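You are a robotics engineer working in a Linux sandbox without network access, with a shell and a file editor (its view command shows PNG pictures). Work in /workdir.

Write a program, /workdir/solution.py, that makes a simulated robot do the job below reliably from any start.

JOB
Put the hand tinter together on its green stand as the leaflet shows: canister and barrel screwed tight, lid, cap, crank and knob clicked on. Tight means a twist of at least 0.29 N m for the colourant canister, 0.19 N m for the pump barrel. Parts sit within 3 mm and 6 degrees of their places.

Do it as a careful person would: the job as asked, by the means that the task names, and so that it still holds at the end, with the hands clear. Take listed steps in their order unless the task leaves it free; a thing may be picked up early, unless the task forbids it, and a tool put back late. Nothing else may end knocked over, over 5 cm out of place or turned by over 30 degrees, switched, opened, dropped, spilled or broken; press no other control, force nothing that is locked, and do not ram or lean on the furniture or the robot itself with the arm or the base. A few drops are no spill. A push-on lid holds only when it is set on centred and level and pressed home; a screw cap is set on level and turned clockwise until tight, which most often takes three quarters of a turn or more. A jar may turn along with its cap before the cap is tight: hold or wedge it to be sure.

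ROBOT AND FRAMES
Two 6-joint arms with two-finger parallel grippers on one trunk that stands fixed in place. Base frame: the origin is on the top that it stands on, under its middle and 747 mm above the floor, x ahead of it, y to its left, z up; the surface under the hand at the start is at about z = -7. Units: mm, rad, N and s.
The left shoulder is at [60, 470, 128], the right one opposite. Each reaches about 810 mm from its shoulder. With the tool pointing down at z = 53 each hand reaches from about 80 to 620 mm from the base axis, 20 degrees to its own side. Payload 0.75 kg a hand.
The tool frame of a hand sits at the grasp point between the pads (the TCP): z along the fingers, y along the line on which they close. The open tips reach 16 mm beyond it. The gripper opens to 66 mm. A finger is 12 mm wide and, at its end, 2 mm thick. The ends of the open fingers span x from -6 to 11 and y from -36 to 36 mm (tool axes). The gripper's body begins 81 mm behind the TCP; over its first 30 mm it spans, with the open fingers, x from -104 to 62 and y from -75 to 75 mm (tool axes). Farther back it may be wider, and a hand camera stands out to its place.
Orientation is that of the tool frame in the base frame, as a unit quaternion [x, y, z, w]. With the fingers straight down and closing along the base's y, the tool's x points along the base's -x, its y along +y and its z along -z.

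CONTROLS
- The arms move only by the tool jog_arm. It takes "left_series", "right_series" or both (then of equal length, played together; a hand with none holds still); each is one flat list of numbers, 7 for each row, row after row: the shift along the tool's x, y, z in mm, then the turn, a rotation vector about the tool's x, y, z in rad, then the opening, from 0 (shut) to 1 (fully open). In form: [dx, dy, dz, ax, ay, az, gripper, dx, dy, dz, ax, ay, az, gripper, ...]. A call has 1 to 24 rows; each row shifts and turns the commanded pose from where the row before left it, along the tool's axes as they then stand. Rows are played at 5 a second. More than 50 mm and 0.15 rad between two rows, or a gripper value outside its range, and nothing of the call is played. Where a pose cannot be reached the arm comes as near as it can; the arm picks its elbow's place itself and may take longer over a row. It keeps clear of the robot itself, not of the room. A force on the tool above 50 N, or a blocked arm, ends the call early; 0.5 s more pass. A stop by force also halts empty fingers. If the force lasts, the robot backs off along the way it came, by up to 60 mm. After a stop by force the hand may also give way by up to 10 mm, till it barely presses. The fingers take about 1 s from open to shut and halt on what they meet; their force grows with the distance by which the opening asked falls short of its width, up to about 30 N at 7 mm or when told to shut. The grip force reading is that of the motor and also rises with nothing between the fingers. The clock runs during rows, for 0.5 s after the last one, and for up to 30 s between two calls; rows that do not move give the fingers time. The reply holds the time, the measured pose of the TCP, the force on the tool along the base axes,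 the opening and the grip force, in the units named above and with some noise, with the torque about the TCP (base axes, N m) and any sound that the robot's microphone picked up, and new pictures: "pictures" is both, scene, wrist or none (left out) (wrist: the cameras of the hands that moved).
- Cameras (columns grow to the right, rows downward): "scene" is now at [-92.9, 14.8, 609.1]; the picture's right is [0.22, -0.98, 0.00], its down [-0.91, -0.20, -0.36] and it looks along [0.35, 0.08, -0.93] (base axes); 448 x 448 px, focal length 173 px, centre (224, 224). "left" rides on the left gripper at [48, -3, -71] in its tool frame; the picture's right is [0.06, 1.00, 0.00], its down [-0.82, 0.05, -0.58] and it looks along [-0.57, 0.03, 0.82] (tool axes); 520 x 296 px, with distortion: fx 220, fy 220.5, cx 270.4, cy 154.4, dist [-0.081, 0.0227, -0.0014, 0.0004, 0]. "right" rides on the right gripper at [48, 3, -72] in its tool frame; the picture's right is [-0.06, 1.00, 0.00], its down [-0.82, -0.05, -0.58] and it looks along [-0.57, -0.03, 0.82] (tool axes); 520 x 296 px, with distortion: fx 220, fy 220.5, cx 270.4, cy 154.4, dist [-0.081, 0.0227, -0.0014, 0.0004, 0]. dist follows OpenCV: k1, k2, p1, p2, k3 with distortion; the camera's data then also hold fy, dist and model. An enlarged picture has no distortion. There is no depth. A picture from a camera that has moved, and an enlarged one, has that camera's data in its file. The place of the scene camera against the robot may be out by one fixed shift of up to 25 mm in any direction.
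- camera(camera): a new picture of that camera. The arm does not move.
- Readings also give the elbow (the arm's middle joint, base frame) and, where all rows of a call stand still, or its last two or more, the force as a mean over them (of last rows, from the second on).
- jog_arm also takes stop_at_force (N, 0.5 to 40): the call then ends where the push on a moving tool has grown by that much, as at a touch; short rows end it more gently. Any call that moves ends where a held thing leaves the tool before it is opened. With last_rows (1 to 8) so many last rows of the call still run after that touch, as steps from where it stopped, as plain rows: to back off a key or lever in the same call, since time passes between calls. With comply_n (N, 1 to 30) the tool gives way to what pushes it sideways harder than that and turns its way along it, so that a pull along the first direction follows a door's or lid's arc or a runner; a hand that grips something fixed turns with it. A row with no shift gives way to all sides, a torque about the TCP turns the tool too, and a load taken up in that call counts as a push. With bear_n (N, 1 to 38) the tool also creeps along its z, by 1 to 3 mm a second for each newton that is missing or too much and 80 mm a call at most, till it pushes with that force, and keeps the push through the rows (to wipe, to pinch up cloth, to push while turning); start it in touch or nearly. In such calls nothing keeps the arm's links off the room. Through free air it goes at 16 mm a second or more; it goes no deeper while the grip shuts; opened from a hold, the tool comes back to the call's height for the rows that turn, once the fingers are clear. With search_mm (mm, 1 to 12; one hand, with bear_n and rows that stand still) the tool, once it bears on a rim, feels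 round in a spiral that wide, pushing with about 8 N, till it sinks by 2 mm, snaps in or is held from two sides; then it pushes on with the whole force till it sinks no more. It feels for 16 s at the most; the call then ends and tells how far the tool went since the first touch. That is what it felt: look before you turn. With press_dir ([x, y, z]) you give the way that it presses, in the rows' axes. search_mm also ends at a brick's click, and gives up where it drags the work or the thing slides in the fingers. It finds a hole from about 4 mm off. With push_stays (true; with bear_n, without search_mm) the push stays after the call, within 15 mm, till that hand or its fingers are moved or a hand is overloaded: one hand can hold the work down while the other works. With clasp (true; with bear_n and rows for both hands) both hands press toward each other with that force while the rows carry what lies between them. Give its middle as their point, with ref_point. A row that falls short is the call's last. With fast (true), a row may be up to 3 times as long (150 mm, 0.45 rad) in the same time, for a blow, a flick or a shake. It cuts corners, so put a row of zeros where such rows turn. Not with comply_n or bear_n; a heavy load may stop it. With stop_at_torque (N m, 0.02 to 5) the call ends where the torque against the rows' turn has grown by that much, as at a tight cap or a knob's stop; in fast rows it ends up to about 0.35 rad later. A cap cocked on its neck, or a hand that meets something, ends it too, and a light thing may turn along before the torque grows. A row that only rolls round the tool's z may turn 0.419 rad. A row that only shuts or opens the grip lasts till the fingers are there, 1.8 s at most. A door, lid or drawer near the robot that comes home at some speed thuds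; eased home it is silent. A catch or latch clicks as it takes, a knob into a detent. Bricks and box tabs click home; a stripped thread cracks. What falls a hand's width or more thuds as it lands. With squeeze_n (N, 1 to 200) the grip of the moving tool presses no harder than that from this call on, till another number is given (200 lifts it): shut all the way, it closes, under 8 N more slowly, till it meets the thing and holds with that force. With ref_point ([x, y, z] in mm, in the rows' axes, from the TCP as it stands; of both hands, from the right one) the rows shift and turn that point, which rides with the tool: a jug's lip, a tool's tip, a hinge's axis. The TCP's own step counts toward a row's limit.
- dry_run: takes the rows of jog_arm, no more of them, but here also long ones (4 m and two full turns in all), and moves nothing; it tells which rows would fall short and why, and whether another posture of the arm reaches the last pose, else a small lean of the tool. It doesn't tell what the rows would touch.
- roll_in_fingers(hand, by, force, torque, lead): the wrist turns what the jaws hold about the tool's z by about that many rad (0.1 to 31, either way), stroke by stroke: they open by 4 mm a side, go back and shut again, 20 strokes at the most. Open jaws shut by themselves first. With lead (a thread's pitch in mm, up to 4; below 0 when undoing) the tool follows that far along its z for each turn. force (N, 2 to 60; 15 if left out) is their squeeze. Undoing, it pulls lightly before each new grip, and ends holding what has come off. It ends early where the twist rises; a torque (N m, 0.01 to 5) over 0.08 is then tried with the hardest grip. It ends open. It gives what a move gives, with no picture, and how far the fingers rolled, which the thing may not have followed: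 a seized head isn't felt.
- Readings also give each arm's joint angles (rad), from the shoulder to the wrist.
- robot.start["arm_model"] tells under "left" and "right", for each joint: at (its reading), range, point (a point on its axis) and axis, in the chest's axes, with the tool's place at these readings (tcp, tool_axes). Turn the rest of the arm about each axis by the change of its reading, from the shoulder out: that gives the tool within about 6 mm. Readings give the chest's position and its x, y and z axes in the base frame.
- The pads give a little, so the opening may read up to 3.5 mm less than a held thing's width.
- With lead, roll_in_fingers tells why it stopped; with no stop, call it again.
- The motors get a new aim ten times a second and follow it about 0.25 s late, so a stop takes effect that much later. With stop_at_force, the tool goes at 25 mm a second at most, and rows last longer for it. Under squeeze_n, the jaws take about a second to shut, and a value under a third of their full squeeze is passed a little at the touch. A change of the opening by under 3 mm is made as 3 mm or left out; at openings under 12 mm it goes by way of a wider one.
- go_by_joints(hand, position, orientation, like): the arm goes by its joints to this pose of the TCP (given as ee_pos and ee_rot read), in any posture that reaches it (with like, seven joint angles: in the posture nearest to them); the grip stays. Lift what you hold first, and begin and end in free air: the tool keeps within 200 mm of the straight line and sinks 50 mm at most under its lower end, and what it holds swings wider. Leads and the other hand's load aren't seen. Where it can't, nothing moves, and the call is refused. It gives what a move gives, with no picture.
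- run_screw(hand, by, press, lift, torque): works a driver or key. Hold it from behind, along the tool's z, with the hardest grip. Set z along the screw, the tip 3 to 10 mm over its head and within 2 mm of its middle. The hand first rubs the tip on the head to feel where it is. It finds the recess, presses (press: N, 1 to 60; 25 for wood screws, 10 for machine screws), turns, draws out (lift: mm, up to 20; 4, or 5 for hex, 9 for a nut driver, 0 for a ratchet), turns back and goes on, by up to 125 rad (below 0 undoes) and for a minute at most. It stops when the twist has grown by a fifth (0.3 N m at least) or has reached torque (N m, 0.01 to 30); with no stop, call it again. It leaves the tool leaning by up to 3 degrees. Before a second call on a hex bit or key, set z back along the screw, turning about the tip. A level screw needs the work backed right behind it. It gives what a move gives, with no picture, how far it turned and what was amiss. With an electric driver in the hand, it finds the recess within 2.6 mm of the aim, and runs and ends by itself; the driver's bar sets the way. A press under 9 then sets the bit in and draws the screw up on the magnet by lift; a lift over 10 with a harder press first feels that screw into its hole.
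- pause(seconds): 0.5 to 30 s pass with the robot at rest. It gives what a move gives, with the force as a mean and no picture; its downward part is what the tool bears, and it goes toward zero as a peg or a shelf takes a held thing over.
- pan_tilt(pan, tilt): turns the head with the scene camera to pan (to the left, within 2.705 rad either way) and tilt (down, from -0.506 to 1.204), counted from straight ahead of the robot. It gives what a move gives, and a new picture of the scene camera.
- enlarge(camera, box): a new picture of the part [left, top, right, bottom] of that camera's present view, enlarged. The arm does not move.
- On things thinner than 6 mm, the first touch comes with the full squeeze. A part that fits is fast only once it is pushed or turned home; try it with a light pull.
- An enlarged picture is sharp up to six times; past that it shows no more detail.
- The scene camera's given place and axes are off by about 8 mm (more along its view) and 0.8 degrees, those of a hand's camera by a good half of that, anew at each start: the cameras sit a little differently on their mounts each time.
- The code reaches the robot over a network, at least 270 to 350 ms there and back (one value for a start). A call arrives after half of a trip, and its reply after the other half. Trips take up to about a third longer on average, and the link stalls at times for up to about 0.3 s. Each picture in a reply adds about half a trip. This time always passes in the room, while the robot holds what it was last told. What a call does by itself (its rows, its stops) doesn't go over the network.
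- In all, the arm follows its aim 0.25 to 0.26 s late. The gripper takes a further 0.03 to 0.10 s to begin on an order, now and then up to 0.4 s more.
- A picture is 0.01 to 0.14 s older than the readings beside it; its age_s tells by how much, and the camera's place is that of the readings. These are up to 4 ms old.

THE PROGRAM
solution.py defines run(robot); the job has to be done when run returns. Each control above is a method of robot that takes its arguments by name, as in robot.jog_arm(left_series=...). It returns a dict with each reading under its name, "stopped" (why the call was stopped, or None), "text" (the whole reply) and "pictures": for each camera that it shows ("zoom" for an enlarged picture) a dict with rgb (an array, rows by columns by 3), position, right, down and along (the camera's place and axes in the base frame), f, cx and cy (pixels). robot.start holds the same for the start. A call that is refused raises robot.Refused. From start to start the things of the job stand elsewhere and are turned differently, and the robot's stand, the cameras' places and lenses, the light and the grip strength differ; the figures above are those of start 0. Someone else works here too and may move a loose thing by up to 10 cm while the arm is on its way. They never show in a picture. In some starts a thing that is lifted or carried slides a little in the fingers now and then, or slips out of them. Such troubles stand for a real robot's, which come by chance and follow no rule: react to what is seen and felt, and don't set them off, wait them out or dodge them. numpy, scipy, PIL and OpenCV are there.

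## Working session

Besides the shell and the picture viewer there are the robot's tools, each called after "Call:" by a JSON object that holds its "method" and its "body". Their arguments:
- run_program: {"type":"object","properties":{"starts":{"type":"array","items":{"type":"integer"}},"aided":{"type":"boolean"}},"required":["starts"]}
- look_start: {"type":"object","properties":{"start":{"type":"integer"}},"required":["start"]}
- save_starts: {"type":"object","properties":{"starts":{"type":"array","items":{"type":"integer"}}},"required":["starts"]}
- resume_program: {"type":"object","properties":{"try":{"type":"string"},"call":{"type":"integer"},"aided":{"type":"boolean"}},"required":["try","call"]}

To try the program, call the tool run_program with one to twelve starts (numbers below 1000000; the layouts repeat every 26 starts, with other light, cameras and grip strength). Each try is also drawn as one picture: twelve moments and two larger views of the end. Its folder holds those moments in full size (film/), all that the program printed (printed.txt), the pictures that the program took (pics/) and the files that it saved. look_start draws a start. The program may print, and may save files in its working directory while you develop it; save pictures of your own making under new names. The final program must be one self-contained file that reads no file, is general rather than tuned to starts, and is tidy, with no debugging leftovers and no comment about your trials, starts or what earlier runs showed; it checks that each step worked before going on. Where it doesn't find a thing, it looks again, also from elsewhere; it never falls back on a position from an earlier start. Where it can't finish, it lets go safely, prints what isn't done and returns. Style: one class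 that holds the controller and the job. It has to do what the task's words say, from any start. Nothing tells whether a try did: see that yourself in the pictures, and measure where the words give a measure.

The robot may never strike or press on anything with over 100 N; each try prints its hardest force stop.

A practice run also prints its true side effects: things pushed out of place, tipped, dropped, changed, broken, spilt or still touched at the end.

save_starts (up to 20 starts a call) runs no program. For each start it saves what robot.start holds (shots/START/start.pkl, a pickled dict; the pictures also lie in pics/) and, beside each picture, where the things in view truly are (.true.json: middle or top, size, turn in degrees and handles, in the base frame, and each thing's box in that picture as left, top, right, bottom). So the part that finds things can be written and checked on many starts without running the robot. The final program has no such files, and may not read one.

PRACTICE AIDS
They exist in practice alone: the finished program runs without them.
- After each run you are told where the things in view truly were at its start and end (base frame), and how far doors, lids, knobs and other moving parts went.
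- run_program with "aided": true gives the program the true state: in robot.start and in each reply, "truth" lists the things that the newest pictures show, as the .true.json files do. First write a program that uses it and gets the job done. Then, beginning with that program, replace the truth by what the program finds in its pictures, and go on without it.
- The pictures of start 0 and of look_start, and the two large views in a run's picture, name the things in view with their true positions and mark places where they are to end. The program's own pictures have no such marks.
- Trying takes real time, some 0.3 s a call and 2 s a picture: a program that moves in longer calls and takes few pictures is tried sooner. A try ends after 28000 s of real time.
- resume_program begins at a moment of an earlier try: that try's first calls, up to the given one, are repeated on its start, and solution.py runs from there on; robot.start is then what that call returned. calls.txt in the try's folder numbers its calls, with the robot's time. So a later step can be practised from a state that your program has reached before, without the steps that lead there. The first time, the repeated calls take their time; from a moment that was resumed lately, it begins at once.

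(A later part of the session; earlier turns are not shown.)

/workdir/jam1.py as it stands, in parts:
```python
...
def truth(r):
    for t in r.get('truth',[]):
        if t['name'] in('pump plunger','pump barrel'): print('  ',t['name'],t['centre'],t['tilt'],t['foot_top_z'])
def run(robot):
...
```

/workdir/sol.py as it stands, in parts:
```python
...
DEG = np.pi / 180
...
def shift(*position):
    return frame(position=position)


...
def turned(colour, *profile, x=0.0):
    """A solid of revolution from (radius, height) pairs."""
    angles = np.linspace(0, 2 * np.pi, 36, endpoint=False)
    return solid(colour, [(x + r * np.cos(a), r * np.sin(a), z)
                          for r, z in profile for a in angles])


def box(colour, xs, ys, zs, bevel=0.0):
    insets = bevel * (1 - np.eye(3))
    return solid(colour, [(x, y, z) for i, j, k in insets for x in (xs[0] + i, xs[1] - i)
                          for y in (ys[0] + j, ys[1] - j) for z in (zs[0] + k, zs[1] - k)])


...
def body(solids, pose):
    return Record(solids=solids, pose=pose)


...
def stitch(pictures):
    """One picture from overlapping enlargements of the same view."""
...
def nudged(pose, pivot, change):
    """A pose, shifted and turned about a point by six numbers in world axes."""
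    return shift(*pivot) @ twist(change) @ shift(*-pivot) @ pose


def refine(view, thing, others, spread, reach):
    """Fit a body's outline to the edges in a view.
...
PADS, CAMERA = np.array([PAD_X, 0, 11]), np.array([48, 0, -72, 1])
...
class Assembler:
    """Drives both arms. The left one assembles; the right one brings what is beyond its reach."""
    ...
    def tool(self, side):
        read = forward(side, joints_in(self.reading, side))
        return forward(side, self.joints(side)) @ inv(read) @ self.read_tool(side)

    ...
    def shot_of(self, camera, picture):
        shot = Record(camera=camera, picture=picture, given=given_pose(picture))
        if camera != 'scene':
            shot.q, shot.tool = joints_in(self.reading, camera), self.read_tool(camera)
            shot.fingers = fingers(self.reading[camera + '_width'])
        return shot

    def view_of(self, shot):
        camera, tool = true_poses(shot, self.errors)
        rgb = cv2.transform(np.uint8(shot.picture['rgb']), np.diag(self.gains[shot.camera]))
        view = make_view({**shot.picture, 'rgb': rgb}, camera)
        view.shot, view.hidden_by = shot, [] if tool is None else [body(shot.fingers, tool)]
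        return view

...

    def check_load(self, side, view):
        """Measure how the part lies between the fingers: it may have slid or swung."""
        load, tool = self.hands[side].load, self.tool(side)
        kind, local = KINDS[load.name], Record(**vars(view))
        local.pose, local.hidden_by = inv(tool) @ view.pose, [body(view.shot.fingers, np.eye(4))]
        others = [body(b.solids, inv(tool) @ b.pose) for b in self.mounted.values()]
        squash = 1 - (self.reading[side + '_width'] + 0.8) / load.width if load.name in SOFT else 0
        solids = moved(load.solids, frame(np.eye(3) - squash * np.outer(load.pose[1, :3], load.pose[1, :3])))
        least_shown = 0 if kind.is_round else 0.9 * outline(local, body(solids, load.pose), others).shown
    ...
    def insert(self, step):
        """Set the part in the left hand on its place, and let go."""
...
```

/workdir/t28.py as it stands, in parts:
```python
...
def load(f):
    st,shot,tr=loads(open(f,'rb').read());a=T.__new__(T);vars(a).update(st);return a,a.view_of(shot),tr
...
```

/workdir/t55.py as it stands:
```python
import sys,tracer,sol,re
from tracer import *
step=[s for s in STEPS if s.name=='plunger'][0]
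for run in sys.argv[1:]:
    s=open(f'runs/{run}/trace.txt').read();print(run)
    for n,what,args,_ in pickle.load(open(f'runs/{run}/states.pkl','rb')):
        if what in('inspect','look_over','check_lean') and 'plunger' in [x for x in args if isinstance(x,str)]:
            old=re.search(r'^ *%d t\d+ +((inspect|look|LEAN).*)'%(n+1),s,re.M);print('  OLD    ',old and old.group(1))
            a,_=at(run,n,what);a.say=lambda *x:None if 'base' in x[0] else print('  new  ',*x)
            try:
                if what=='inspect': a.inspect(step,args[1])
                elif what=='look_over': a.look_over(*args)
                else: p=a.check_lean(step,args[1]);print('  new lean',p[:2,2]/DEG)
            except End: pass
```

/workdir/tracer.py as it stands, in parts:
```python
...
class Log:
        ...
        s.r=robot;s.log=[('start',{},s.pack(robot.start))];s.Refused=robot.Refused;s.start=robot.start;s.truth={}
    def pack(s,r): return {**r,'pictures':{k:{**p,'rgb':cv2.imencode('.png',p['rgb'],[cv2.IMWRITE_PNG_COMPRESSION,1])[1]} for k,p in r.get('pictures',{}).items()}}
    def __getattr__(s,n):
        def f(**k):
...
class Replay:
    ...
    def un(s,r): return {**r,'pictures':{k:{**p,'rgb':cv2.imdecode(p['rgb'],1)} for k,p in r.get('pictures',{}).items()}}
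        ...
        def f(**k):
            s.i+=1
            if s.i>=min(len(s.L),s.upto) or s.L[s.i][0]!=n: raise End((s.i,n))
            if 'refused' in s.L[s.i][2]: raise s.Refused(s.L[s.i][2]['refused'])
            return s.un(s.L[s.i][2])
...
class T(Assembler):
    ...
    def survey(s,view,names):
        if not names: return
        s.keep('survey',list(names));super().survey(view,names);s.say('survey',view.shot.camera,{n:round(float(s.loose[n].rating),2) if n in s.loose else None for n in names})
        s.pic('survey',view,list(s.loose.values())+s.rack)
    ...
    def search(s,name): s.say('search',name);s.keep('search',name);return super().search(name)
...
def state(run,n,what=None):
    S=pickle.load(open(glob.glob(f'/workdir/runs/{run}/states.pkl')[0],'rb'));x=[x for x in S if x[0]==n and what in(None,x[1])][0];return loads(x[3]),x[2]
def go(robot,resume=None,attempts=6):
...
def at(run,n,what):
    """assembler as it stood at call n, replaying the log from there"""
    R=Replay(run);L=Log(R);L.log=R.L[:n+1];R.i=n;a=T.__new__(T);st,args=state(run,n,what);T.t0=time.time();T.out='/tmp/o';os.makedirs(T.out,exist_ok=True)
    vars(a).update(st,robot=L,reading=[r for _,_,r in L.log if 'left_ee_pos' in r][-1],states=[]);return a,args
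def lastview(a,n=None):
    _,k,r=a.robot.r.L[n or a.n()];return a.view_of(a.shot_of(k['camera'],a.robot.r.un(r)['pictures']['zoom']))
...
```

```bash
cd /workdir; sed -i 's/^step=/T.keep=lambda *a:None\nstep=/' t55.py; (timeout 200 ./py t55.py 071_start133 071_start88 066_start140 > /tmp/a.txt 2>&1 & timeout 200 ./py t55.py 071_start85 066_start141 066_start142 > /tmp/b.txt 2>&1; wait); cat /tmp/a.txt /tmp/b.txt | sed 's/  */ /g' | cut -c1-120
```

```text
071_start133
 OLD look plunger r1.21 moved [-3.1 -0.2 0. ] tilt 0 sunk 4.0
 new look plunger r1.47 moved [-2.9 -0.3 -0. ] tilt 0 sunk 4.0
 OLD look plunger r1.15 moved [ 0.5 0.1 -0. ] tilt 0 sunk 4.0
 new look plunger r1.44 moved [ 0.4 0.2 -0. ] tilt 0 sunk 4.0
 OLD inspect False r1.02 s0.75 sh0.89 [ 0.6 2.1 56.6] [ 3.7 -0.5 -0.3] T [-3. -7.] yaw15 tilt6 foot158
 new inspect False r1.05 s0.81 sh0.89 [ 0.6 2.5 56.7] [ 4.1 -0.5 -0.5] T [-3. -7.] yaw15 tilt6 foot158
 OLD inspect False r0.74 s0.52 sh1.00 [-0.1 -0.8 64.3] [ 1.9 -1.9 0.4] T [-4. -7.] yaw15 tilt6 foot158
 new inspect False r0.76 s0.63 sh1.00 [ 2.5 5.4 56.2] [ 8. -2.4 -0.2] T [-4. -7.] yaw15 tilt6 foot158
 OLD LEAN before [-1.8 1.9] after [-6.6 0.3] top moved [-6.6 -3.5 0.4] true [-7.3 0. ] 6
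 new lean [-6.5 0.2]
 OLD inspect True r1.06 s0.74 sh1.00 [-0.1 0.4 0.9] [-0. -0.2 0.1] T [-4. -2.] yaw16 tilt0 foot101
 new inspect True r1.00 s0.78 sh1.00 [-0.3 0.7 1.1] [ 0.2 -0.1 0.1] T [-4. -2.] yaw16 tilt0 foot101
071_start88
 OLD look plunger r1.20 moved [-0.7 -0.2 -0.1] tilt 0 sunk 4.0
 new look plunger r1.20 moved [-1.1 -0.1 -0.1] tilt 0 sunk 4.0
 OLD look plunger r1.15 moved [ 2.2 -0.9 0. ] tilt 0 sunk 4.0
 new look plunger r1.25 moved [-0.8 0.1 -0. ] tilt 0 sunk 3.9
 OLD inspect False r1.02 s0.73 sh0.92 [ 0.3 -2.2 63.9] [ 1.3 -2.8 0.5] T [ -7. -10.] yaw28 tilt5 foot154
 new inspect False r1.08 s0.86 sh0.89 [-0. 1.2 54.6] [ 4.1 -2.1 -0.1] T [ -7. -10.] yaw28 tilt5 foot154
 OLD inspect False r1.01 s0.74 sh1.00 [ 1.5 3.7 62.2] [14.8 -7.1 -0.1] T [ -6. -11.] yaw28 tilt5 foot154
 new inspect False r0.92 s0.72 sh1.00 [ 0.8 2.4 54.7] [ 3.8 -1.9 0.1] T [ -6. -11.] yaw28 tilt5 foot154
 OLD LEAN before [-14.5 7.2] after [-8.5 -3.2] top moved [ 7.6 -15.1 3.1] true [-3.7 2.4] 5
 new lean [-5.6 0.9]
 OLD inspect False r0.99 s0.70 sh1.00 [ 1. 0.4 56.3] [ 4.4 -1.8 1. ] T [ -5. -11.] yaw28 tilt5 foot154
 new inspect False r1.14 s0.88 sh1.00 [ 0.7 0.4 56.4] [ 4.4 -1.6 0.3] T [ -5. -11.] yaw28 tilt5 foot154
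 OLD inspect False r0.80 s0.68 sh0.86 [-2. -0.3 67.5] [ 3.2 2.5 -0.3] T [ -6. -10.] yaw28 tilt5 foot154
 new inspect False r1.02 s0.80 sh0.92 [ 1.5 1.3 55. ] [ 4.3 -2.5 0.7] T [ -6. -10.] yaw28 tilt5 foot154
 OLD look plunger r0.69 moved [1.5 0.4 0. ] tilt 4 sunk 164.5
 new survey left {'plunger': 0.84}
 new look plunger r0.84 moved [ 101.3 -175.4 -161.1] tilt 0 sunk 4.0
 OLD inspect True r1.01 s0.70 sh0.91 [-0.1 0.4 -0.3] [ 0.5 -0.2 -0.6] T [-4. -8.] yaw27 tilt1 foot100
 new inspect True r0.94 s0.73 sh1.00 [ 0.1 -0.2 0.1] [ 0. -0.3 -0.3] T [-4. -8.] yaw27 tilt1 foot100
066_start140
 OLD look plunger r1.20 moved [-2.1 0.4 0.1] tilt 0 sunk 3.9
 new look plunger r1.32 moved [-2.6 0.6 0.1] tilt 0 sunk 4.0
 OLD look plunger r1.25 moved [ 0.2 -0.1 0. ] tilt 1 sunk 3.9
 new look plunger r1.37 moved [-0.6 0.1 0.1] tilt 0 sunk 4.0
 OLD inspect True r0.96 s0.72 sh0.88 [ 0.2 -0.6 0.5] [-0.6 -0.6 0.3] T [-5. -5.] yaw30 tilt1 foot99
 new inspect True r1.03 s0.81 sh0.89 [ 0. -0.1 0.7] [-0.2 -0.5 -0.1] T [-5. -6.] yaw30 tilt1 foot99
071_start85
 OLD look plunger r1.21 moved [ 0.5 -0. 0. ] tilt 0 sunk 4.0
 new look plunger r1.33 moved [0.7 0.5 0.1] tilt 0 sunk 4.0
 OLD inspect False r0.84 s0.58 sh1.00 [-0.4 0.7 56. ] [-2.1 4.1 -0.9] T [5. 4.] yaw-40 tilt5 foot155
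 new inspect False r0.96 s0.74 sh1.00 [-0.5 0.8 56.7] [-1.9 4.3 -1.1] T [5. 4.] yaw-40 tilt5 foot155
 OLD inspect False r1.06 s0.83 sh0.83 [-0.3 -1.9 66.4] [-6.7 5.7 0. ] T [6. 4.] yaw-40 tilt5 foot155
 new inspect False r1.04 s0.87 sh0.90 [-0.2 0.1 58.4] [-2.3 4.4 0.3] T [6. 4.] yaw-40 tilt5 foot155
 OLD LEAN before [ 7.3 -4.9] after [ 1.8 -4.9] top moved [-6.8 -0.9 1.6] true [ 1.2 -4.9] 5
 new lean [ 1.8 -4.8]
 OLD inspect False r1.00 s0.70 sh1.00 [-0.4 0.5 57.4] [-2.2 4.2 -0.2] T [6. 4.] yaw-40 tilt5 foot155
 new inspect False r1.08 s0.84 sh1.00 [-0.6 0.6 56.8] [-2.2 4.2 -0.2] T [6. 4.] yaw-40 tilt5 foot155
 OLD inspect False r1.23 s0.86 sh0.77 [-0.6 -0.1 64. ] [-3.3 11.4 0.5] T [6. 3.] yaw-40 tilt5 foot155
 new inspect False r1.07 s0.85 sh0.84 [ 1.4 0.2 57.3] [-1.4 2. 0.4] T [6. 3.] yaw-40 tilt5 foot155
 OLD look plunger r0.81 moved [0.1 2.3 0.2] tilt 10 sunk 159.8
 new look plunger r0.60 moved [ 0.3 1.8 -0.1] tilt 10 sunk 159.5
 OLD look plunger r0.77 moved [-0.2 -0.4 0.1] tilt 9 sunk 159.9
 new look plunger r0.61 moved [-0.5 0.4 -0.1] tilt 10 sunk 159.7
 OLD inspect True r0.81 s0.49 sh1.00 [2.3 0.6 0.2] [ 0.6 -2. 0.5] T [ -91. -151.] yaw-85 tilt94 foot-9
 new inspect True r0.63 s0.44 sh1.00 [ 0.7 -0.7 -0.3] [-0.1 -1. -0. ] T [ -91. -151.] yaw-85 tilt94 foot-9
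 OLD inspect False r0.39 s0.22 sh0.95 [ 0.2 -0.4 0.5] [-0.3 -0.2 0.2] T [ -92. -152.] yaw-85 tilt94 foot-9
 new inspect False r0.36 s0.26 sh1.00 [ 0.5 -0.3 1. ] [-0.1 -0.4 0.2] T [ -92. -152.] yaw-85 tilt94 foot-9
 OLD inspect False r0.44 s0.19 sh0.88 [-0.1 0.6 -0.5] [ 0.4 0. -0.2] T [ -89. -151.] yaw-85 tilt94 foot-9
 new inspect False r0.39 s0.22 sh0.88 [-0.1 0.3 0.6] [0. 0.1 0.2] T [ -89. -151.] yaw-85 tilt94 foot-9
 OLD look plunger r0.95 moved [-0.9 -1.3 -0.1] tilt 94 sunk -0.1
 new survey left {'valve': 0.77}
 new look plunger r0.84 moved [-1. -0.6 0.4] tilt 94 sunk -0.1
 OLD look plunger r0.83 moved [-0.2 1.9 0.3] tilt 94 sunk 0.2
 new look plunger r0.75 moved [0.1 0.3 0.6] tilt 94 sunk 0.0
 OLD inspect True r0.82 s0.70 sh0.71 [ 0.2 -0. -0.3] [0.4 0.2 0.2] T [2. 2.] yaw-63 tilt1 foot99
 new inspect True r0.88 s0.73 sh0.78 [0.5 0.3 0.3] [0.6 0.1 0.4] T [2. 2.] yaw-63 tilt1 foot99
066_start141
 OLD look plunger r1.19 moved [-0.2 0.3 0. ] tilt 0 sunk 4.0
 new look plunger r1.23 moved [-1. 0.6 0.1] tilt 0 sunk 4.0
 OLD look plunger r1.22 moved [-0.2 -0. 0. ] tilt 0 sunk 3.9
 new look plunger r1.30 moved [-0.9 0.4 0. ] tilt 0 sunk 4.0
 OLD inspect True r0.95 s0.72 sh0.94 [ 0.4 -0.4 0.1] [-0.6 0.6 0.3] T [1. 3.] yaw39 tilt1 foot99
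 new inspect True r1.01 s0.81 sh0.95 [0.2 0. 0.2] [-0.2 0.8 -0.1] T [1. 3.] yaw39 tilt1 foot99
066_start142
 OLD look plunger r1.25 moved [-2.3 -0.1 0.1] tilt 0 sunk 4.0
 new look plunger r1.39 moved [-1.8 -0.1 0.1] tilt 0 sunk 4.0
 OLD look plunger r1.25 moved [0.3 0. 0. ] tilt 0 sunk 4.0
 new look plunger r1.37 moved [ 0.6 0.1 -0. ] tilt 0 sunk 4.0
 OLD inspect True r1.04 s0.75 sh1.00 [-0.2 -0. 0.6] [ 0. -0.2 0.4] T [-0. -2.] yaw27 tilt0 foot100
 new inspect True r1.06 s0.81 sh1.00 [-0.3 0.1 0.7] [ 0.1 -0.1 -0.3] T [-0. -2.] yaw27 tilt0 foot100
```

```bash
cd /workdir; cat > t56.py <<'E'
import sys,tracer,sol,re
from tracer import *
T.keep=lambda *a:None
for run in sys.argv[1:]:
    s=open(f'runs/{run}/trace.txt').read();S=pickle.load(open(f'runs/{run}/states.pkl','rb'))
    srch=[n for n,w,args,_ in S if w=='search' and args==('plunger',)]
    sv=[(n,args) for n,w,args,_ in S if w=='survey' and 'plunger' in args[0]]
    n,args=[x for x in sv if x[0]>=(srch or [0])[0]][0]
    old=re.search(r'^ *%d t\d+ +(survey.*)'%n,s,re.M).group(1)
    try:
        a,_=at(run,n,'survey');R=a.robot.r;m=n;tiles=[]
        for k in range(n,0,-1):
            if R.L[k][0]=='enlarge' and R.L[k][1]['camera']=='scene': tiles.insert(0,R.un(R.L[k][2])['pictures']['zoom'])
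            elif tiles: break
        v=a.view_of(a.shot_of('scene',stitch(tiles)));Assembler.survey(a,v,[x for x in args[0] if x in('plunger','paddle')] if not srch else args[0]);f=a.loose.get('plunger')
        tr=[t for _,_,r in R.L[:n+1] for t in r.get('truth',[]) if t['name']=='pump plunger']
        print(run,n,'OLD',re.findall(r"'(?:plunger|paddle)': [\w.]+",old),'new',{k:round(float(a.loose[k].rating),2) for k in('paddle','plunger') if k in a.loose},f and f.place,tr and (tr[-1]['centre'],tr[-1]['tilt']),flush=True)
    except Exception as e: print(run,'ERR',repr(e)[:100])
E
L=$(grep -l 'search plunger' runs/0[5-7]*/trace.txt | cut -d/ -f2); echo $L; (timeout 240 ./py t56.py $L > /tmp/a.txt 2>&1 & timeout 240 ./py t56.py $(ls runs | grep -E '^06[06]_') > /tmp/b.txt 2>&1; wait); cat /tmp/a.txt /tmp/b.txt | sed 's/  */ /g' | cut -c1-170
```

```text
050_start60 054_start41 054_start42 054_start44 054_start48 054_start75 071_start85
050_start60 715 OLD ["'plunger': 1.16"] new {'plunger': 1.13} [ 338.3 -109.7 48.1] ([333.0, -108.0, 49.0], 0)
054_start41 923 OLD ["'plunger': 0.9"] new {'plunger': 1.12} [ 258.3 -151.5 0.6] ([255.0, -156.0, 0.0], 94)
054_start42 1000 OLD ["'plunger': 1.1"] new {'plunger': 1.13} [297.1 43.5 43.3] ([302.0, 44.0, 44.0], 0)
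054_start44 756 OLD ["'plunger': 0.77"] new {'plunger': 0.76} [120.5 65.6 4.6] ([113.0, 67.0, 4.0], 94)
054_start48 703 OLD ["'plunger': 0.57"] new {'plunger': 0.57} [564.5 238.8 2.5] ([55.0, -63.0, 4.0], 94)
054_start75 830 OLD ["'plunger': 0.8"] new {'plunger': 0.75} [156.3 -79.2 -0.5] ([156.0, -80.0, 1.0], 94)
071_start85 291 OLD ["'paddle': 0.74", "'plunger': 0.82"] new {'paddle': 0.75, 'plunger': 0.81} [ 85.3 250.5 1.4] ([89.0, 250.0, 2.0], 94)
060_start105 62 OLD ["'paddle': 1.05", "'plunger': 1.05"] new {'paddle': 1.07, 'plunger': 1.07} [280.3 -94.8 51.6] ([276.0, -96.0, 52.0], 0)
060_start127 60 OLD ["'paddle': 1.11", "'plunger': 1.11"] new {'paddle': 1.13, 'plunger': 1.13} [350.5 -71.8 48.1] ([350.0, -68.0, 49.0], 0)
060_start128 62 OLD ["'paddle': 0.98", "'plunger': 0.98"] new {'paddle': 1.01, 'plunger': 1.01} [290.8 -38.4 52.2] ([290.0, -37.0, 54.0], 0)
060_start129 57 OLD ["'paddle': 1.09", "'plunger': 1.09"] new {'paddle': 1.12, 'plunger': 1.12} [332.8 15.4 47.8] ([333.0, 14.0, 47.0], 0)
060_start130 54 OLD ["'paddle': 1.01", "'plunger': 1.01"] new {'paddle': 1.06, 'plunger': 1.06} [322.9 -4.5 48.8] ([326.0, -6.0, 50.0], 0)
060_start131 65 OLD ["'paddle': 0.94", "'plunger': 0.94"] new {'paddle': 0.97, 'plunger': 0.97} [280.5 -94.7 51.4] ([276.0, -97.0, 52.0], 0)
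060_start132 72 OLD ["'paddle': 1.0", "'plunger': 1.0"] new {'paddle': 0.99, 'plunger': 0.99} [320.6 -79.7 52.4] ([316.0, -80.0, 52.0], 0)
060_start133 65 OLD ["'paddle': 0.99", "'plunger': 0.99"] new {'paddle': 1.0, 'plunger': 1.0} [ 325.9 -115.2 50.9] ([324.0, -111.0, 53.0], 0)
060_start134 66 OLD ["'paddle': 1.04", "'plunger': 1.04"] new {'paddle': 1.05, 'plunger': 1.05} [317.2 -54.5 51.5] ([315.0, -51.0, 52.0], 0)
060_start135 69 OLD ["'paddle': 0.98", "'plunger': 0.98"] new {'paddle': 0.97, 'plunger': 0.97} [322.3 -44.2 53.9] ([328.0, -47.0, 54.0], 0)
060_start136 54 OLD ["'paddle': 1.02", "'plunger': 1.02"] new {'paddle': 1.04, 'plunger': 1.04} [319.2 17. 45.4] ([317.0, 18.0, 47.0], 0)
060_start137 55 OLD ["'paddle': 1.09", "'plunger': 1.09"] new {'paddle': 1.09, 'plunger': 1.09} [367. 10.8 47.5] ([368.0, 9.0, 50.0], 0)
066_start138 60 OLD ["'paddle': 0.93", "'plunger': 0.93"] new {'paddle': 0.9, 'plunger': 0.9} [ 335.5 -109.2 48. ] ([333.0, -108.0, 49.0], 0)
066_start139 62 OLD ["'paddle': 1.03", "'plunger': 1.03"] new {'paddle': 1.07, 'plunger': 1.07} [345. -70.6 47. ] ([350.0, -70.0, 48.0], 0)
066_start140 60 OLD ["'paddle': 1.03", "'plunger': 1.03"] new {'paddle': 1.06, 'plunger': 1.06} [376.2 -75.2 49. ] ([370.0, -70.0, 50.0], 0)
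066_start141 59 OLD ["'paddle': 1.04", "'plunger': 1.04"] new {'paddle': 1.09, 'plunger': 1.09} [355.7 -89.9 55.1] ([356.0, -91.0, 56.0], 0)
066_start142 57 OLD ["'paddle': 1.08", "'plunger': 1.08"] new {'paddle': 1.12, 'plunger': 1.12} [371.2 -3. 50.2] ([369.0, -1.0, 51.0], 0)
066_start143 55 OLD ["'paddle': 0.98", "'plunger': 0.98"] new {'paddle': 1.03, 'plunger': 1.03} [357.5 1.9 55.7] ([350.0, 2.0, 54.0], 0)
066_start144 61 OLD ["'paddle': 1.04", "'plunger': 1.04"] new {'paddle': 1.06, 'plunger': 1.06} [367. -84.8 56.5] ([374.0, -84.0, 57.0], 0)
066_start145 56 OLD ["'paddle': 1.07", "'plunger': 1.07"] new {'paddle': 1.11, 'plunger': 1.11} [351.8 -16. 47.6] ([354.0, -21.0, 48.0], 0)
066_start146 59 OLD ["'paddle': 1.08", "'plunger': 1.08"] new {'paddle': 1.11, 'plunger': 1.11} [345.3 -12.4 46.6] ([351.0, -12.0, 48.0], 0)
066_start147 57 OLD ["'paddle': 1.02", "'plunger': 1.02"] new {'paddle': 1.05, 'plunger': 1.05} [335.6 -72.7 54.9] ([330.0, -73.0, 55.0], 0)
066_start148 65 OLD ["'paddle': 0.97", "'plunger': 0.97"] new {'paddle': 1.03, 'plunger': 1.03} [287.6 -25.2 53.2] ([278.0, -28.0, 52.0], 0)
066_start149 57 OLD ["'paddle': 0.93", "'plunger': 0.93"] new {'paddle': 0.94, 'plunger': 0.94} [381. -47.3 55.6] ([378.0, -44.0, 56.0], 0)
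```

```bash
cd /workdir; cp plunger_stress.py solution.py
```

```text
(no output)
```

Call:
{"method": "run_program", "body": {"starts": [145,55,85,88], "aided": true}}

```text
start 145: the program ran to its end; ended at 596 s after 263 calls; force stops 0; side effects: none; picture: runs/072_start145/film.png
truly, at the start (base frame, mm): canister seal middle [266.0, 448.0, -5.0], turned -44.0 degrees; stirring paddle middle [347.0, 44.0, 52.0], turned -83.0 degrees; pump plunger middle [354.0, -21.0, 48.0], turned -83.0 degrees; dose collar middle [424.0, 220.0, -2.0], turned -55.0 degrees; colourant canister middle [224.0, 29.0, 19.0], turned -179.0 degrees; canister lid middle [392.0, 309.0, 0.0], turned -129.0 degrees; stirring crank middle [202.0, 363.0, 0.0], turned -137.0 degrees; pump barrel middle [220.0, -177.0, 8.0], turned -132.0 degrees; barrel cap middle [448.0, -19.0, 0.0], turned -136.0 degrees; plunger knob middle [147.0, 172.0, 4.0], turned 137.0 degrees; teal t-shirt middle [411.0, -347.0, 23.0], its own corners (two of the hem, then the upper outer ends) [[333.0, -361.0, -7.0], [404.0, -344.0, -8.0], [472.0, -439.0, -8.0], [348.0, -277.0, -8.0]], the middle of its top edge [497.0, -360.0, -4.0], 20% lying open; leaflet middle [670.0, -527.0, 124.0], turned -83.0 degrees
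truly, at the end (base frame, mm): canister seal middle [266.0, 448.0, -5.0], turned -44.0 degrees; stirring paddle middle [347.0, 44.0, 52.0], turned -83.0 degrees; pump valve middle [428.0, 173.0, 3.0], turned 99.0 degrees; pump plunger middle [234.0, 140.0, 142.0], turned -54.0 degrees; dose collar middle [424.0, 220.0, -2.0], turned -55.0 degrees; colourant canister middle [224.0, 29.0, 19.0], turned -179.0 degrees; canister lid middle [392.0, 309.0, 0.0], turned -129.0 degrees; stirring crank middle [202.0, 363.0, 0.0], turned -137.0 degrees; pump barrel middle [234.0, 141.0, 109.0], turned 51.0 degrees; barrel cap middle [448.0, -19.0, 0.0], turned -136.0 degrees; plunger knob middle [147.0, 172.0, 4.0], turned 137.0 degrees; teal t-shirt middle [411.0, -347.0, 23.0], its own corners (two of the hem, then the upper outer ends) [[333.0, -361.0, -7.0], [404.0, -344.0, -8.0], [472.0, -439.0, -8.0], [348.0, -277.0, -8.0]], the middle of its top edge [497.0, -360.0, -4.0], 20% lying open
todo 9

start 55: the program ran to its end; ended at 602 s after 269 calls; force stops 0; side effects: none; picture: runs/072_start55/film.png
truly, at the start (base frame, mm): canister seal middle [360.0, 109.0, 0.0], turned -55.0 degrees; stirring paddle middle [327.0, -46.0, 56.0], turned -93.0 degrees; pump plunger middle [324.0, -111.0, 53.0], turned -93.0 degrees; dose collar middle [68.0, 46.0, 3.0], turned 13.0 degrees; colourant canister middle [204.0, 269.0, 24.0], turned -118.0 degrees; canister lid middle [376.0, 211.0, 4.0], turned -134.0 degrees; stirring crank middle [93.0, 152.0, 5.0], turned 17.0 degrees; pump barrel middle [42.0, -145.0, 13.0], turned -52.0 degrees; barrel cap middle [407.0, -24.0, 4.0], turned 159.0 degrees; plunger knob middle [411.0, -151.0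, 9.0], turned -59.0 degrees; leaflet middle [593.0, 105.0, 128.0], turned -81.0 degrees
truly, at the end (base frame, mm): canister seal middle [360.0, 109.0, 0.0], turned -55.0 degrees; stirring paddle middle [327.0, -46.0, 56.0], turned -93.0 degrees; pump plunger middle [232.0, 69.0, 147.0], turned -64.0 degrees; dose collar middle [68.0, 46.0, 3.0], turned 13.0 degrees; colourant canister middle [204.0, 269.0, 24.0], turned -118.0 degrees; canister lid middle [376.0, 211.0, 4.0], turned -134.0 degrees; stirring crank middle [93.0, 152.0, 5.0], turned 17.0 degrees; pump barrel middle [232.0, 69.0, 113.0], turned 161.0 degrees; barrel cap middle [407.0, -24.0, 4.0], turned 159.0 degrees; plunger knob middle [411.0, -151.0, 9.0], turned -59.0 degrees; teal t-shirt middle [327.0, -442.0, 28.0], its own corners (two of the hem, then the upper outer ends) [[248.0, -443.0, -3.0], [320.0, -437.0, -3.0], [372.0, -542.0, -3.0], [276.0, -363.0, -3.0]], the middle of its top edge [410.0, -468.0, 1.0], 20% lying open; leaflet middle [553.0, -661.0, 128.0], turned -93.0 degrees
todo 9

start 85: the program ran to its end; ended at 540 s after 256 calls; force stops 0; side effects: none; picture: runs/072_start85/film.png
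truly, at the start (base frame, mm): canister seal middle [280.0, 365.0, -3.0], turned 78.0 degrees; stirring paddle middle [362.0, 74.0, 53.0], turned -84.0 degrees; pump valve middle [106.0, 241.0, 5.0], turned -113.0 degrees; pump plunger middle [368.0, 9.0, 50.0], turned -84.0 degrees; dose collar middle [106.0, -116.0, 0.0], turned 92.0 degrees; colourant canister middle [266.0, 508.0, 21.0], turned 175.0 degrees; canister lid middle [42.0, 306.0, 1.0], turned 112.0 degrees; stirring crank middle [362.0, 276.0, 1.0], turned 140.0 degrees; pump barrel middle [226.0, 18.0, 10.0], turned -142.0 degrees; barrel cap middle [165.0, -81.0, 1.0], turned -136.0 degrees; plunger knob middle [427.0, 105.0, 6.0], turned 60.0 degrees; teal t-shirt middle [418.0, -318.0, 24.0], its own corners (two of the hem, then the upper outer ends) [[340.0, -330.0, -6.0], [411.0, -315.0, -6.0], [477.0, -411.0, -6.0], [356.0, -247.0, -6.0]], the middle of its top edge [504.0, -332.0, -2.0], 20% lying open; leaflet middle [673.0, -503.0, 125.0], turned -84.0 degrees; leaflet middle [622.0, 286.0, 125.0], turned -87.0 degrees
truly, at the end (base frame, mm): canister seal middle [280.0, 365.0, -3.0], turned 78.0 degrees; stirring paddle middle [362.0, 74.0, 53.0], turned -84.0 degrees; pump valve middle [106.0, 241.0, 5.0], turned -113.0 degrees; pump plunger middle [251.0, 174.0, 144.0], turned -121.0 degrees; dose collar middle [106.0, -116.0, 0.0], turned 92.0 degrees; colourant canister middle [266.0, 508.0, 21.0], turned 175.0 degrees; canister lid middle [42.0, 306.0, 1.0], turned 112.0 degrees; stirring crank middle [362.0, 276.0, 1.0], turned 140.0 degrees; pump barrel middle [252.0, 174.0, 110.0], turned 22.0 degrees; barrel cap middle [165.0, -81.0, 1.0], turned -136.0 degrees; plunger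 knob middle [427.0, 105.0, 6.0], turned 60.0 degrees; teal t-shirt middle [418.0, -318.0, 24.0], its own corners (two of the hem, then the upper outer ends) [[340.0, -330.0, -6.0], [411.0, -315.0, -6.0], [477.0, -411.0, -6.0], [356.0, -247.0, -6.0]], the middle of its top edge [504.0, -332.0, -2.0], 20% lying open
todo 9

start 88: the program ran to its end; ended at 699 s after 292 calls; force stops 0; side effects: none; picture: runs/072_start88/film.png
truly, at the start (base frame, mm): canister seal middle [157.0, 67.0, -3.0], turned 17.0 degrees; stirring paddle middle [371.0, -5.0, 54.0], turned -91.0 degrees; pump valve middle [514.0, -37.0, 5.0], turned -67.0 degrees; pump plunger middle [370.0, -70.0, 50.0], turned -91.0 degrees; dose collar middle [466.0, 7.0, 0.0], turned -105.0 degrees; colourant canister middle [313.0, 314.0, 21.0], turned 137.0 degrees; canister lid middle [430.0, 250.0, 2.0], turned -5.0 degrees; stirring crank middle [382.0, 493.0, 2.0], turned 146.0 degrees; pump barrel middle [96.0, -25.0, 10.0], turned -114.0 degrees; barrel cap middle [144.0, 232.0, 2.0], turned -7.0 degrees; plunger knob middle [236.0, -99.0, 6.0], turned -4.0 degrees; leaflet middle [637.0, 243.0, 126.0], turned -86.0 degrees; teal t-shirt middle [385.0, -401.0, 25.0], its own corners (two of the hem, then the upper outer ends) [[306.0, -404.0, -5.0], [378.0, -396.0, -6.0], [433.0, -499.0, -6.0], [331.0, -323.0, -6.0]], the middle of its top edge [468.0, -424.0, -2.0], 20% lying open
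truly, at the end (base frame, mm): canister seal middle [157.0, 67.0, -3.0], turned 17.0 degrees; stirring paddle middle [371.0, -5.0, 54.0], turned -91.0 degrees; pump valve middle [514.0, -37.0, 5.0], turned -67.0 degrees; pump plunger middle [272.0, 107.0, 144.0], turned -61.0 degrees; dose collar middle [466.0, 7.0, 0.0], turned -105.0 degrees; colourant canister middle [313.0, 314.0, 21.0], turned 137.0 degrees; canister lid middle [430.0, 250.0, 2.0], turned -5.0 degrees; stirring crank middle [382.0, 493.0, 2.0], turned 146.0 degrees; pump barrel middle [272.0, 106.0, 111.0], turned -58.0 degrees; barrel cap middle [144.0, 232.0, 2.0], turned -7.0 degrees; plunger knob middle [236.0, -99.0, 6.0], turned -4.0 degrees; teal t-shirt middle [385.0, -401.0, 25.0], its own corners (two of the hem, then the upper outer ends) [[306.0, -404.0, -5.0], [378.0, -396.0, -6.0], [433.0, -499.0, -6.0], [331.0, -323.0, -6.0]], the middle of its top edge [468.0, -424.0, -2.0], 20% lying open
todo 9
```

```bash
cd /workdir; cp good_067.py solution.py; for r in $(ls -d runs/072_*); do echo == $r; awk '/STEP plunger/{p=1} p' $r/trace.txt | grep -v -E ' base | look | settle ' | sed 's/  */ /g' | cut -c1-220 | head -16; done
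```

```text
== runs/072_start145
 161 t409 STEP plunger 521s
 181 t440 take left score 7.1 slant 15 site 82 w 10.8 [354. -14.8 88.7]
 187 t452 load r1.11 sh0.89 [ 0.3 0.7 -0.3] [ 0.6 0.6 -0.7]
 201 t471 lower 6 [ 46.8 0.9 161.4] ok F [-1.4, 0.8, 5.9]
 206 t481 SHOVE [-7.2 -4.3 0. ]
 216 t496 inspect False r1.14 s0.90 sh1.00 [-0.4 0.7 58.9] [ 4.6 2. -0.1] T [5. 1.] yaw29 tilt5 foot157
 219 t502 inspect False r1.08 s0.84 sh1.00 [ 0.4 2.6 58.3] [5.7 2.1 0.4] T [5. 1.] yaw29 tilt5 foot157
 223 t511 LEAN before [-5.4 -2.8] after [-4.3 -2.9] top moved [-0.4 1.2 0.2] true [-3.7 -2.4] 5
 252 t569 press 7:262/9/w7 7:262/12/w7 10:262/12/w7 14:262/17/w7 18:261/20/w7 22:261/25/w7 26:253/25/w7 26:245/26/w7 26:237/26/w7 26:230/26/w7 26:220/26/w7 26:214/25/w7 26:207/26/w7 26:202/30/w7 30:202/35/w7 34:202/34/w7
 253 t569 inspect True r0.77 s0.64 sh0.88 [-0.5 -0.2 -0.4] [0.7 0.8 0. ] T [5. 4.] yaw28 tilt1 foot99
 261 t588 inspect True r0.96 s0.67 sh0.95 [-0. -0. 0.8] [ 0.9 0.5 -0.2] T [5. 3.] yaw28 tilt1 foot99
 263 t596 END ['seal', 'canister', 'paddle', 'lid', 'crank', 'valve', 'cap', 'collar', 'knob'] 761s cpu 96 mem 249
== runs/072_start55
 173 t435 STEP plunger 539s
 193 t463 take left score 4.1 slant 40 site 82 w 10.9 [ 319. -113.2 92.1]
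 197 t470 load r1.08 sh0.77 [-0.2 0.4 1.1] [-0.3 0.2 0.9]
 208 t485 lower 5 [ 45.1 0.5 161.4] ok F [-1.7, -3.9, 11.1]
 214 t496 SHOVE [3. 8.4 0. ]
 224 t511 inspect False r1.18 s0.93 sh0.83 [ 0.3 0.3 57.9] [-2.6 -3.8 -0.2] T [-7. -1.] yaw29 tilt4 foot156
 228 t520 inspect False r0.78 s0.80 sh0.89 [ 0.2 0.8 58.5] [-1.1 -4.1 -0.7] T [-7. -1.] yaw29 tilt4 foot156
 231 t526 LEAN before [1.3 4.1] after [1.5 3.5] top moved [ 0.4 -1.2 -0.3] true [2.4 3.7] 4
 259 t579 press 7:267/7/w7 7:267/11/w7 10:267/14/w7 14:267/17/w7 18:267/21/w7 22:265/26/w7 26:252/25/w7 26:242/25/w7 26:233/24/w7 26:224/26/w7 26:215/26/w7 26:210/31/w7 30:209/37/w7 34:208/38/w7 38:206/46/w7
 260 t579 inspect True r0.85 s0.69 sh1.00 [0.2 0.2 0.1] [ 0.1 -0.2 -0. ] T [-4. -3.] yaw29 tilt0 foot99
 267 t594 inspect True r1.09 s0.93 sh0.88 [ 0.1 0.3 -0.1] [-0.3 0.2 0.8] T [-3. -2.] yaw29 tilt0 foot99
 269 t602 END ['seal', 'canister', 'paddle', 'lid', 'crank', 'valve', 'cap', 'collar', 'knob'] 749s cpu 98 mem 247
== runs/072_start85
 165 t371 STEP plunger 432s
 180 t395 take left score 8.9 slant 0 site 82 w 10.7 [367.5 15.3 89.6]
 186 t408 load r1.22 sh0.90 [ 0.4 -0.1 0.2] [ 0.1 0.5 -0.1]
 192 t418 lower 3 [ 43.3 -1.6 165.3] HIGH F [-0.5, 2.6, 2.8]
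 205 t436 lower 6 [ 45.7 1.1 161.7] ok F [0.3, -0.1, 6.3]
 208 t441 SHOVE [ 5.4 -11.1 0. ]
 218 t457 inspect False r0.98 s0.76 sh1.00 [-0.4 0.9 61.3] [ 1. 8. -0.1] T [8. 2.] yaw-37 tilt8 foot156
 223 t468 inspect False r0.84 s0.71 sh1.00 [-0.4 0.5 60.1] [ 0.1 8.3 -0.4] T [9. 2.] yaw-37 tilt8 foot156
 226 t475 LEAN before [ 0.7 -8.2] after [ 0.2 -7.7] top moved [-0.7 0.1 0.9] true [ 0. -8.5] 8
 253 t531 press 7:267/10/w7 7:267/6/w7 7:267/7/w7 7:266/7/w7 10:266/11/w7 14:266/15/w7 18:266/23/w7 22:262/23/w7 26:248/22/w7 26:236/23/w7 26:221/23/w7 26:208/22/w7 26:204/31/w7 30:204/33/w7 34:204/38/w7 38:204/41/w7
 254 t531 inspect True r1.05 s0.82 sh1.00 [-0. 0.4 0.2] [0.3 0. 0.9] T [1. 2.] yaw-37 tilt0 foot99
 256 t540 END ['seal', 'canister', 'paddle', 'lid', 'crank', 'valve', 'cap', 'collar', 'knob'] 659s cpu 53 mem 229
== runs/072_start88
 197 t532 STEP plunger 703s
 215 t558 take left score 5.4 slant 30 site 82 w 11.0 [371. -73.6 88.9]
 219 t565 load r1.06 sh0.84 [-0.4 0.6 1.5] [-0.3 0.1 0.5]
 231 t580 lower 4 [ 43.7 0. 163.2] ok F [-1.7, 2.3, 3.8]
 238 t593 SHOVE [12.3 -4.2 0. ]
 248 t608 inspect False r1.13 s0.89 sh0.84 [-0.6 0.3 55.2] [-5.6 2.3 0.6] T [-2. -3.] yaw30 tilt5 foot154
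 251 t614 inspect False r0.88 s0.70 sh1.00 [ 0.3 1.3 55.6] [-5.2 2.2 1.6] T [-2. -4.] yaw30 tilt5 foot154
 254 t621 LEAN before [ 5.2 -2.2] after [ 4.7 -2.9] top moved [-2.6 -0. 0. ] true [ 4.9 -2.4] 5
 283 t678 press 7:259/9/w7 7:259/9/w7 7:259/10/w7 10:258/12/w7 14:258/17/w7 18:258/24/w7 22:257/27/w7 26:248/26/w7 26:240/26/w7 26:232/27/w7 26:223/26/w7 26:214/26/w7 26:207/26/w7 26:204/30/w7 30:204/36/w7 34:204/42/w7 3
 284 t678 inspect True r0.88 s0.67 sh1.00 [-0.2 0.3 0.5] [ 0.5 -0.2 0.3] T [-5. -7.] yaw30 tilt1 foot100
 290 t692 inspect True r0.96 s0.80 sh0.91 [0.3 0.3 0.4] [ 0. -0.2 0.8] T [-6. -7.] yaw30 tilt1 foot100
 292 t699 END ['seal', 'canister', 'paddle', 'lid', 'crank', 'valve', 'cap', 'collar', 'knob'] 915s cpu 185 mem 238
```

```bash
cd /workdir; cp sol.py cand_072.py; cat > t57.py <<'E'
import sys,tracer,sol,re
from tracer import *
M={'seal':(lambda p:[turned('black',(p.r-1,0),(p.r,1),(p.r,p.h-1),(p.r-1,p.h))],dict(r=19,h=8)),
'canister':(lambda p:[turned('grey',(p.r-1,0),(p.r,1),(p.r,p.h)),turned('clear',(p.r2,p.h),(p.r2,p.L))],dict(r=28,h=35.5,r2=28,L=105)),
'paddle':(lambda p:[turned('white',(p.r-1.5,0),(p.r,1.5),(p.r,p.h)),turned('steel',(4,p.h),(4,p.L-1),(3,p.L)),box('white',(-p.w,p.w),(-1.5,1.5),(p.a,p.b)),box('white',(-p.w,p.w),(-1.5,1.5),(p.c,p.d))],dict(r=6,h=103,L=113,w=21,a=27,b=44,c=51.5,d=68.5)),
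'lid':(lambda p:[turned('red',(p.r-1.5,0),(p.r,1.5),(p.r,p.h)),turned('red',(p.r2-1,p.h),(p.r2,p.h+1),(p.r2,p.L-1),(p.r2-1,p.L))],dict(r=24.5,h=7,r2=29,L=17)),
'crank':(lambda p:[turned('black',(p.r,0),(p.r,p.h-1.5),(p.r-1.5,p.h)),box('black',(0,p.x+4),(-p.rw,p.rw),(p.a,p.b)),turned('black',(3.5,p.b),(p.r2,p.c),(p.r2,p.L-3),(p.r2-2,p.L),x=p.x)],dict(r=11,h=16.5,rw=5,a=.5,b=5.5,r2=6,c=12,L=27,x=35)),
'valve':(lambda p:[turned('brass',(p.r-1.5,0),(p.r,1.5),(p.r,p.h)),turned('brass',(p.r2,p.h),(p.r2,p.L-1.5),(p.r2-1.5,p.L))],dict(r=5,h=13,r2=8,L=24)),
'barrel':(lambda p:[turned('grey',(p.r-1,0),(p.r,1),(p.r,p.h)),turned('clear',(p.r2,p.h),(p.r2,p.L))],dict(r=18,h=30,r2=15,L=95))}
names=sys.argv[1:];D={n:[] for n in names}
for f in sorted(glob.glob('runs/06[06]*/trace.txt')):
    s=open(f).read()
    for name in names:
        i=s.find('STEP '+name);m=re.search(r'(\d+) t\d+ +load.*\n.*base',s[i:]) if i>0 else None
        if not m: continue
        run=f[5:-10];a,_=at(run,int(m.group(1)),'check_load');v=lastview(a)
        if a.hands['left'].load.name!=name: continue
        if name in('crank','paddle'): Assembler.check_load(a,'left',v)
        local=Record(**vars(v));local.pose,local.hidden_by=inv(a.tool('left'))@v.pose,[body(v.shot.fingers,np.eye(4))];D[name].append((local,a.hands['left'].load.pose))
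for name in names:
    mk,p0=M[name]
    def score(**k):
        m=mk(Record(**{**p0,**k}))
        return np.mean([max((f.support+f.all_round)/2 for f in (refine(v,body(m,nudged(p@shift(0,0,s),PADS,np.r_[0,0,0,w*DEG*Y])),[],[1.8,.8,1.8,.02,.05,.04],3.5) for s,w in((0,0),(-2,-2),(2,2)))) for v,p in D[name]])
    b=score();print(name,len(D[name]),'%.3f'%b,flush=True)
    for k,x in p0.items():
        print('   ',k,x,' '.join('%+g:%+.0f'%(d,1000*(score(**{k:x+d})-b)) for d in((-1,-.4,.4,1) if k[0]=='r' else (-4,-2,2,4))),flush=True)
E
(timeout 500 ./py t57.py canister barrel lid valve > /tmp/a.txt 2>&1 & timeout 500 ./py t57.py paddle crank > /tmp/b.txt 2>&1; wait); cat /tmp/a.txt /tmp/b.txt
```

```text
canister 24 0.675
    r 28 -1:-62 -0.4:-23 +0.4:+6 +1:-15
    h 35.5 -4:-60 -2:-45 +2:+60 +4:+29
    r2 28 -1:-32 -0.4:-4 +0.4:-28 +1:-101
    L 105 -4:+40 -2:+40 +2:+4 +4:-18
barrel 23 0.665
    r 18 -1:-55 -0.4:+45 +0.4:-47 +1:-111
    h 30 -4:-1 -2:+85 +2:-29 +4:-41
    r2 15 -1:-109 -0.4:-33 +0.4:+16 +1:-73
    L 95 -4:-51 -2:-19 +2:+48 +4:-18
lid 23 0.847
    r 24.5 -1:+0 -0.4:+0 +0.4:+0 +1:+0
    h 7 -4:-59 -2:+14 +2:-55 +4:-88
    r2 29 -1:-23 -0.4:-10 +0.4:+20 +1:+36
    L 17 -4:-104 -2:-57 +2:+13 +4:-63
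valve 23 0.897
    r 5 -1:-87 -0.4:-19 +0.4:-69 +1:-131
    h 13 -4:-86 -2:-66 +2:-49 +4:-62
    r2 8 -1:-190 -0.4:-117 +0.4:-11 +1:-169
    L 24 -4:-121 -2:-123 +2:-77 +4:-130
paddle 24 0.805
    r 6 -1:-172 -0.4:-78 +0.4:-64 +1:-190
    h 103 -4:+1 -2:-34 +2:-45 +4:-57
    L 113 -4:-65 -2:-49 +2:-48 +4:-65
    w 21 -4:-67 -2:-56 +2:-80 +4:-98
    a 27 -4:-32 -2:-12 +2:-15 +4:-36
    b 44 -4:-6 -2:+7 +2:+4 +4:+6
    c 51.5 -4:+6 -2:+6 +2:+7 +4:-5
    d 68.5 -4:-30 -2:-14 +2:+2 +4:-23
crank 23 0.832
    r 11 -1:-144 -0.4:-34 +0.4:-84 +1:-166
    h 16.5 -4:-126 -2:-103 +2:-100 +4:-136
    rw 5 -1:-86 -0.4:-24 +0.4:-24 +1:-71
    a 0.5 -4:-55 -2:-36 +2:-45 +4:-23
    b 5.5 -4:-66 -2:-28 +2:-60 +4:-58
    r2 6 -1:-120 -0.4:-63 +0.4:-76 +1:-126
    c 12 -4:-25 -2:-19 +2:-19 +4:-30
    L 27 -4:-88 -2:-62 +2:-37 +4:-62
    x 35 -4:-166 -2:-156 +2:-97 +4:-195
```

```bash
cd /workdir; sed '/^for name in names:$/,$d' t57.py > t58.py; cat >> t58.py <<'E'
name=names[0];mk,p0=M[name];base=None
for k in dict(canister=[{},dict(h=37),dict(h=38),dict(h=39),dict(h=38,L=103),dict(h=38,L=107),dict(h=38,r=28.4),dict(h=38,r2=27.6)],barrel=[{},dict(h=29),dict(h=28),dict(h=27),dict(h=28,L=93),dict(h=28,L=97),dict(h=28,r=17.6),dict(h=28,r=18.4)])[name]:
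    m=mk(Record(**{**p0,**k}));o=[]
    for v,p in D[name]:
        f=max((refine(v,body(m,nudged(p@shift(0,0,s),PADS,np.r_[0,0,0,w*DEG*Y])),[],[1.8,.8,1.8,.02,.05,.04],3.5) for s in(-3,0,3) for w in(-4,0,4)),key=lambda f:f.support+f.all_round)
        o.append([(f.support+f.all_round)/2,*(inv(p)@f.pose)[:3,3]])
    o=np.array(o);print(name,k,'%.3f'%o[:,0].mean(),'dz %.2f sd %.2f'%(o[:,3].mean(),o[:,3].std()),'lat %.2f'%norm(o[:,1:3],axis=1).mean(),flush=True)
E
(./py t58.py canister > /tmp/a.txt 2>&1 & ./py t58.py barrel > /tmp/b.txt 2>&1; wait); cat /tmp/a.txt /tmp/b.txt
for p in canister barrel; do echo $p; for f in runs/0{57,59,60,66}_*/trace.txt; do awk -v P=$p '/STEP/{p=($0 ~ "STEP "P)} p && / lower /' $f | sed 's/.*\[ *\([-0-9.]*\) *\([-0-9.]*\) *\([-0-9.]*\) *\] \(ok\|HIGH\).*/\3/' | awk '$1>50{printf "%s,", $1}'; printf " "; done; echo; done
```

```text
canister {} 0.677 dz 0.45 sd 1.57 lat 1.43
canister {'h': 37} 0.712 dz -0.67 sd 1.39 lat 1.10
canister {'h': 38} 0.779 dz -1.40 sd 1.35 lat 1.18
canister {'h': 39} 0.765 dz -1.80 sd 1.41 lat 1.29
canister {'h': 38, 'L': 103} 0.733 dz -0.53 sd 1.68 lat 1.13
canister {'h': 38, 'L': 107} 0.706 dz -1.98 sd 1.29 lat 1.20
canister {'h': 38, 'r': 28.4} 0.755 dz -1.54 sd 1.40 lat 1.36
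canister {'h': 38, 'r2': 27.6} 0.758 dz -1.03 sd 1.44 lat 1.23
barrel {} 0.673 dz -0.75 sd 1.61 lat 0.98
barrel {'h': 29} 0.718 dz 0.03 sd 0.99 lat 0.85
barrel {'h': 28} 0.754 dz 0.18 sd 1.00 lat 0.84
barrel {'h': 27} 0.731 dz 0.30 sd 1.10 lat 0.87
barrel {'h': 28, 'L': 93} 0.693 dz 1.84 sd 1.21 lat 1.01
barrel {'h': 28, 'L': 97} 0.704 dz -1.36 sd 1.36 lat 0.91
barrel {'h': 28, 'r': 17.6} 0.684 dz 0.23 sd 1.08 lat 0.82
barrel {'h': 28, 'r': 18.4} 0.677 dz -0.22 sd 1.40 lat 1.00
canister
85.3, 84.6, 86.8, 86.6, 84.1, 86.6, 86.1, 91.1,90.7,86.9, 85., 86., 93.2,93.,93.2,87., 90.9,89.7,90.7,90.8,90.6,84.4,  86.9, 84.1, 84.7, 92.3,85.9, 87.3, 83.2, 84.6, 86.4, 84.2, 83.6, 86.6, 86.6, 87.6, 84.1, 88.4,88.7,88.7,89.2,88.1, 87.5, 87.2, 86.9, 84.9, 87.7, 83.9, 91.6,87., 87., 86.6, 87.9, 84.2, 86.9, 84.3, 87.6, 91.7,89.,85.6, 88.1, 84.4, 83.5, 83., 86.8, 
barrel
 75.7, 76.9, 76.4, 74.5, 76.2, 73.2, 76.2, 73., 75., 76.3, 76.9,  76.7, 73.4, 76.3, 76.2, 72.3, 76., 75.8, 76.4, 75.6, 75.2, 75.9, 75.9, 76.2, 76.7, 72.8, 76.1, 72.8, 75.7, 76.4, 81.,80.9,81.2,72.8, 74.9, 76., 76.9, 75.2,  76.3, 75.4, 77.2, 73.5, 73.5, 76.8, 76.4, 76.6, 76.3, 76.8, 
```

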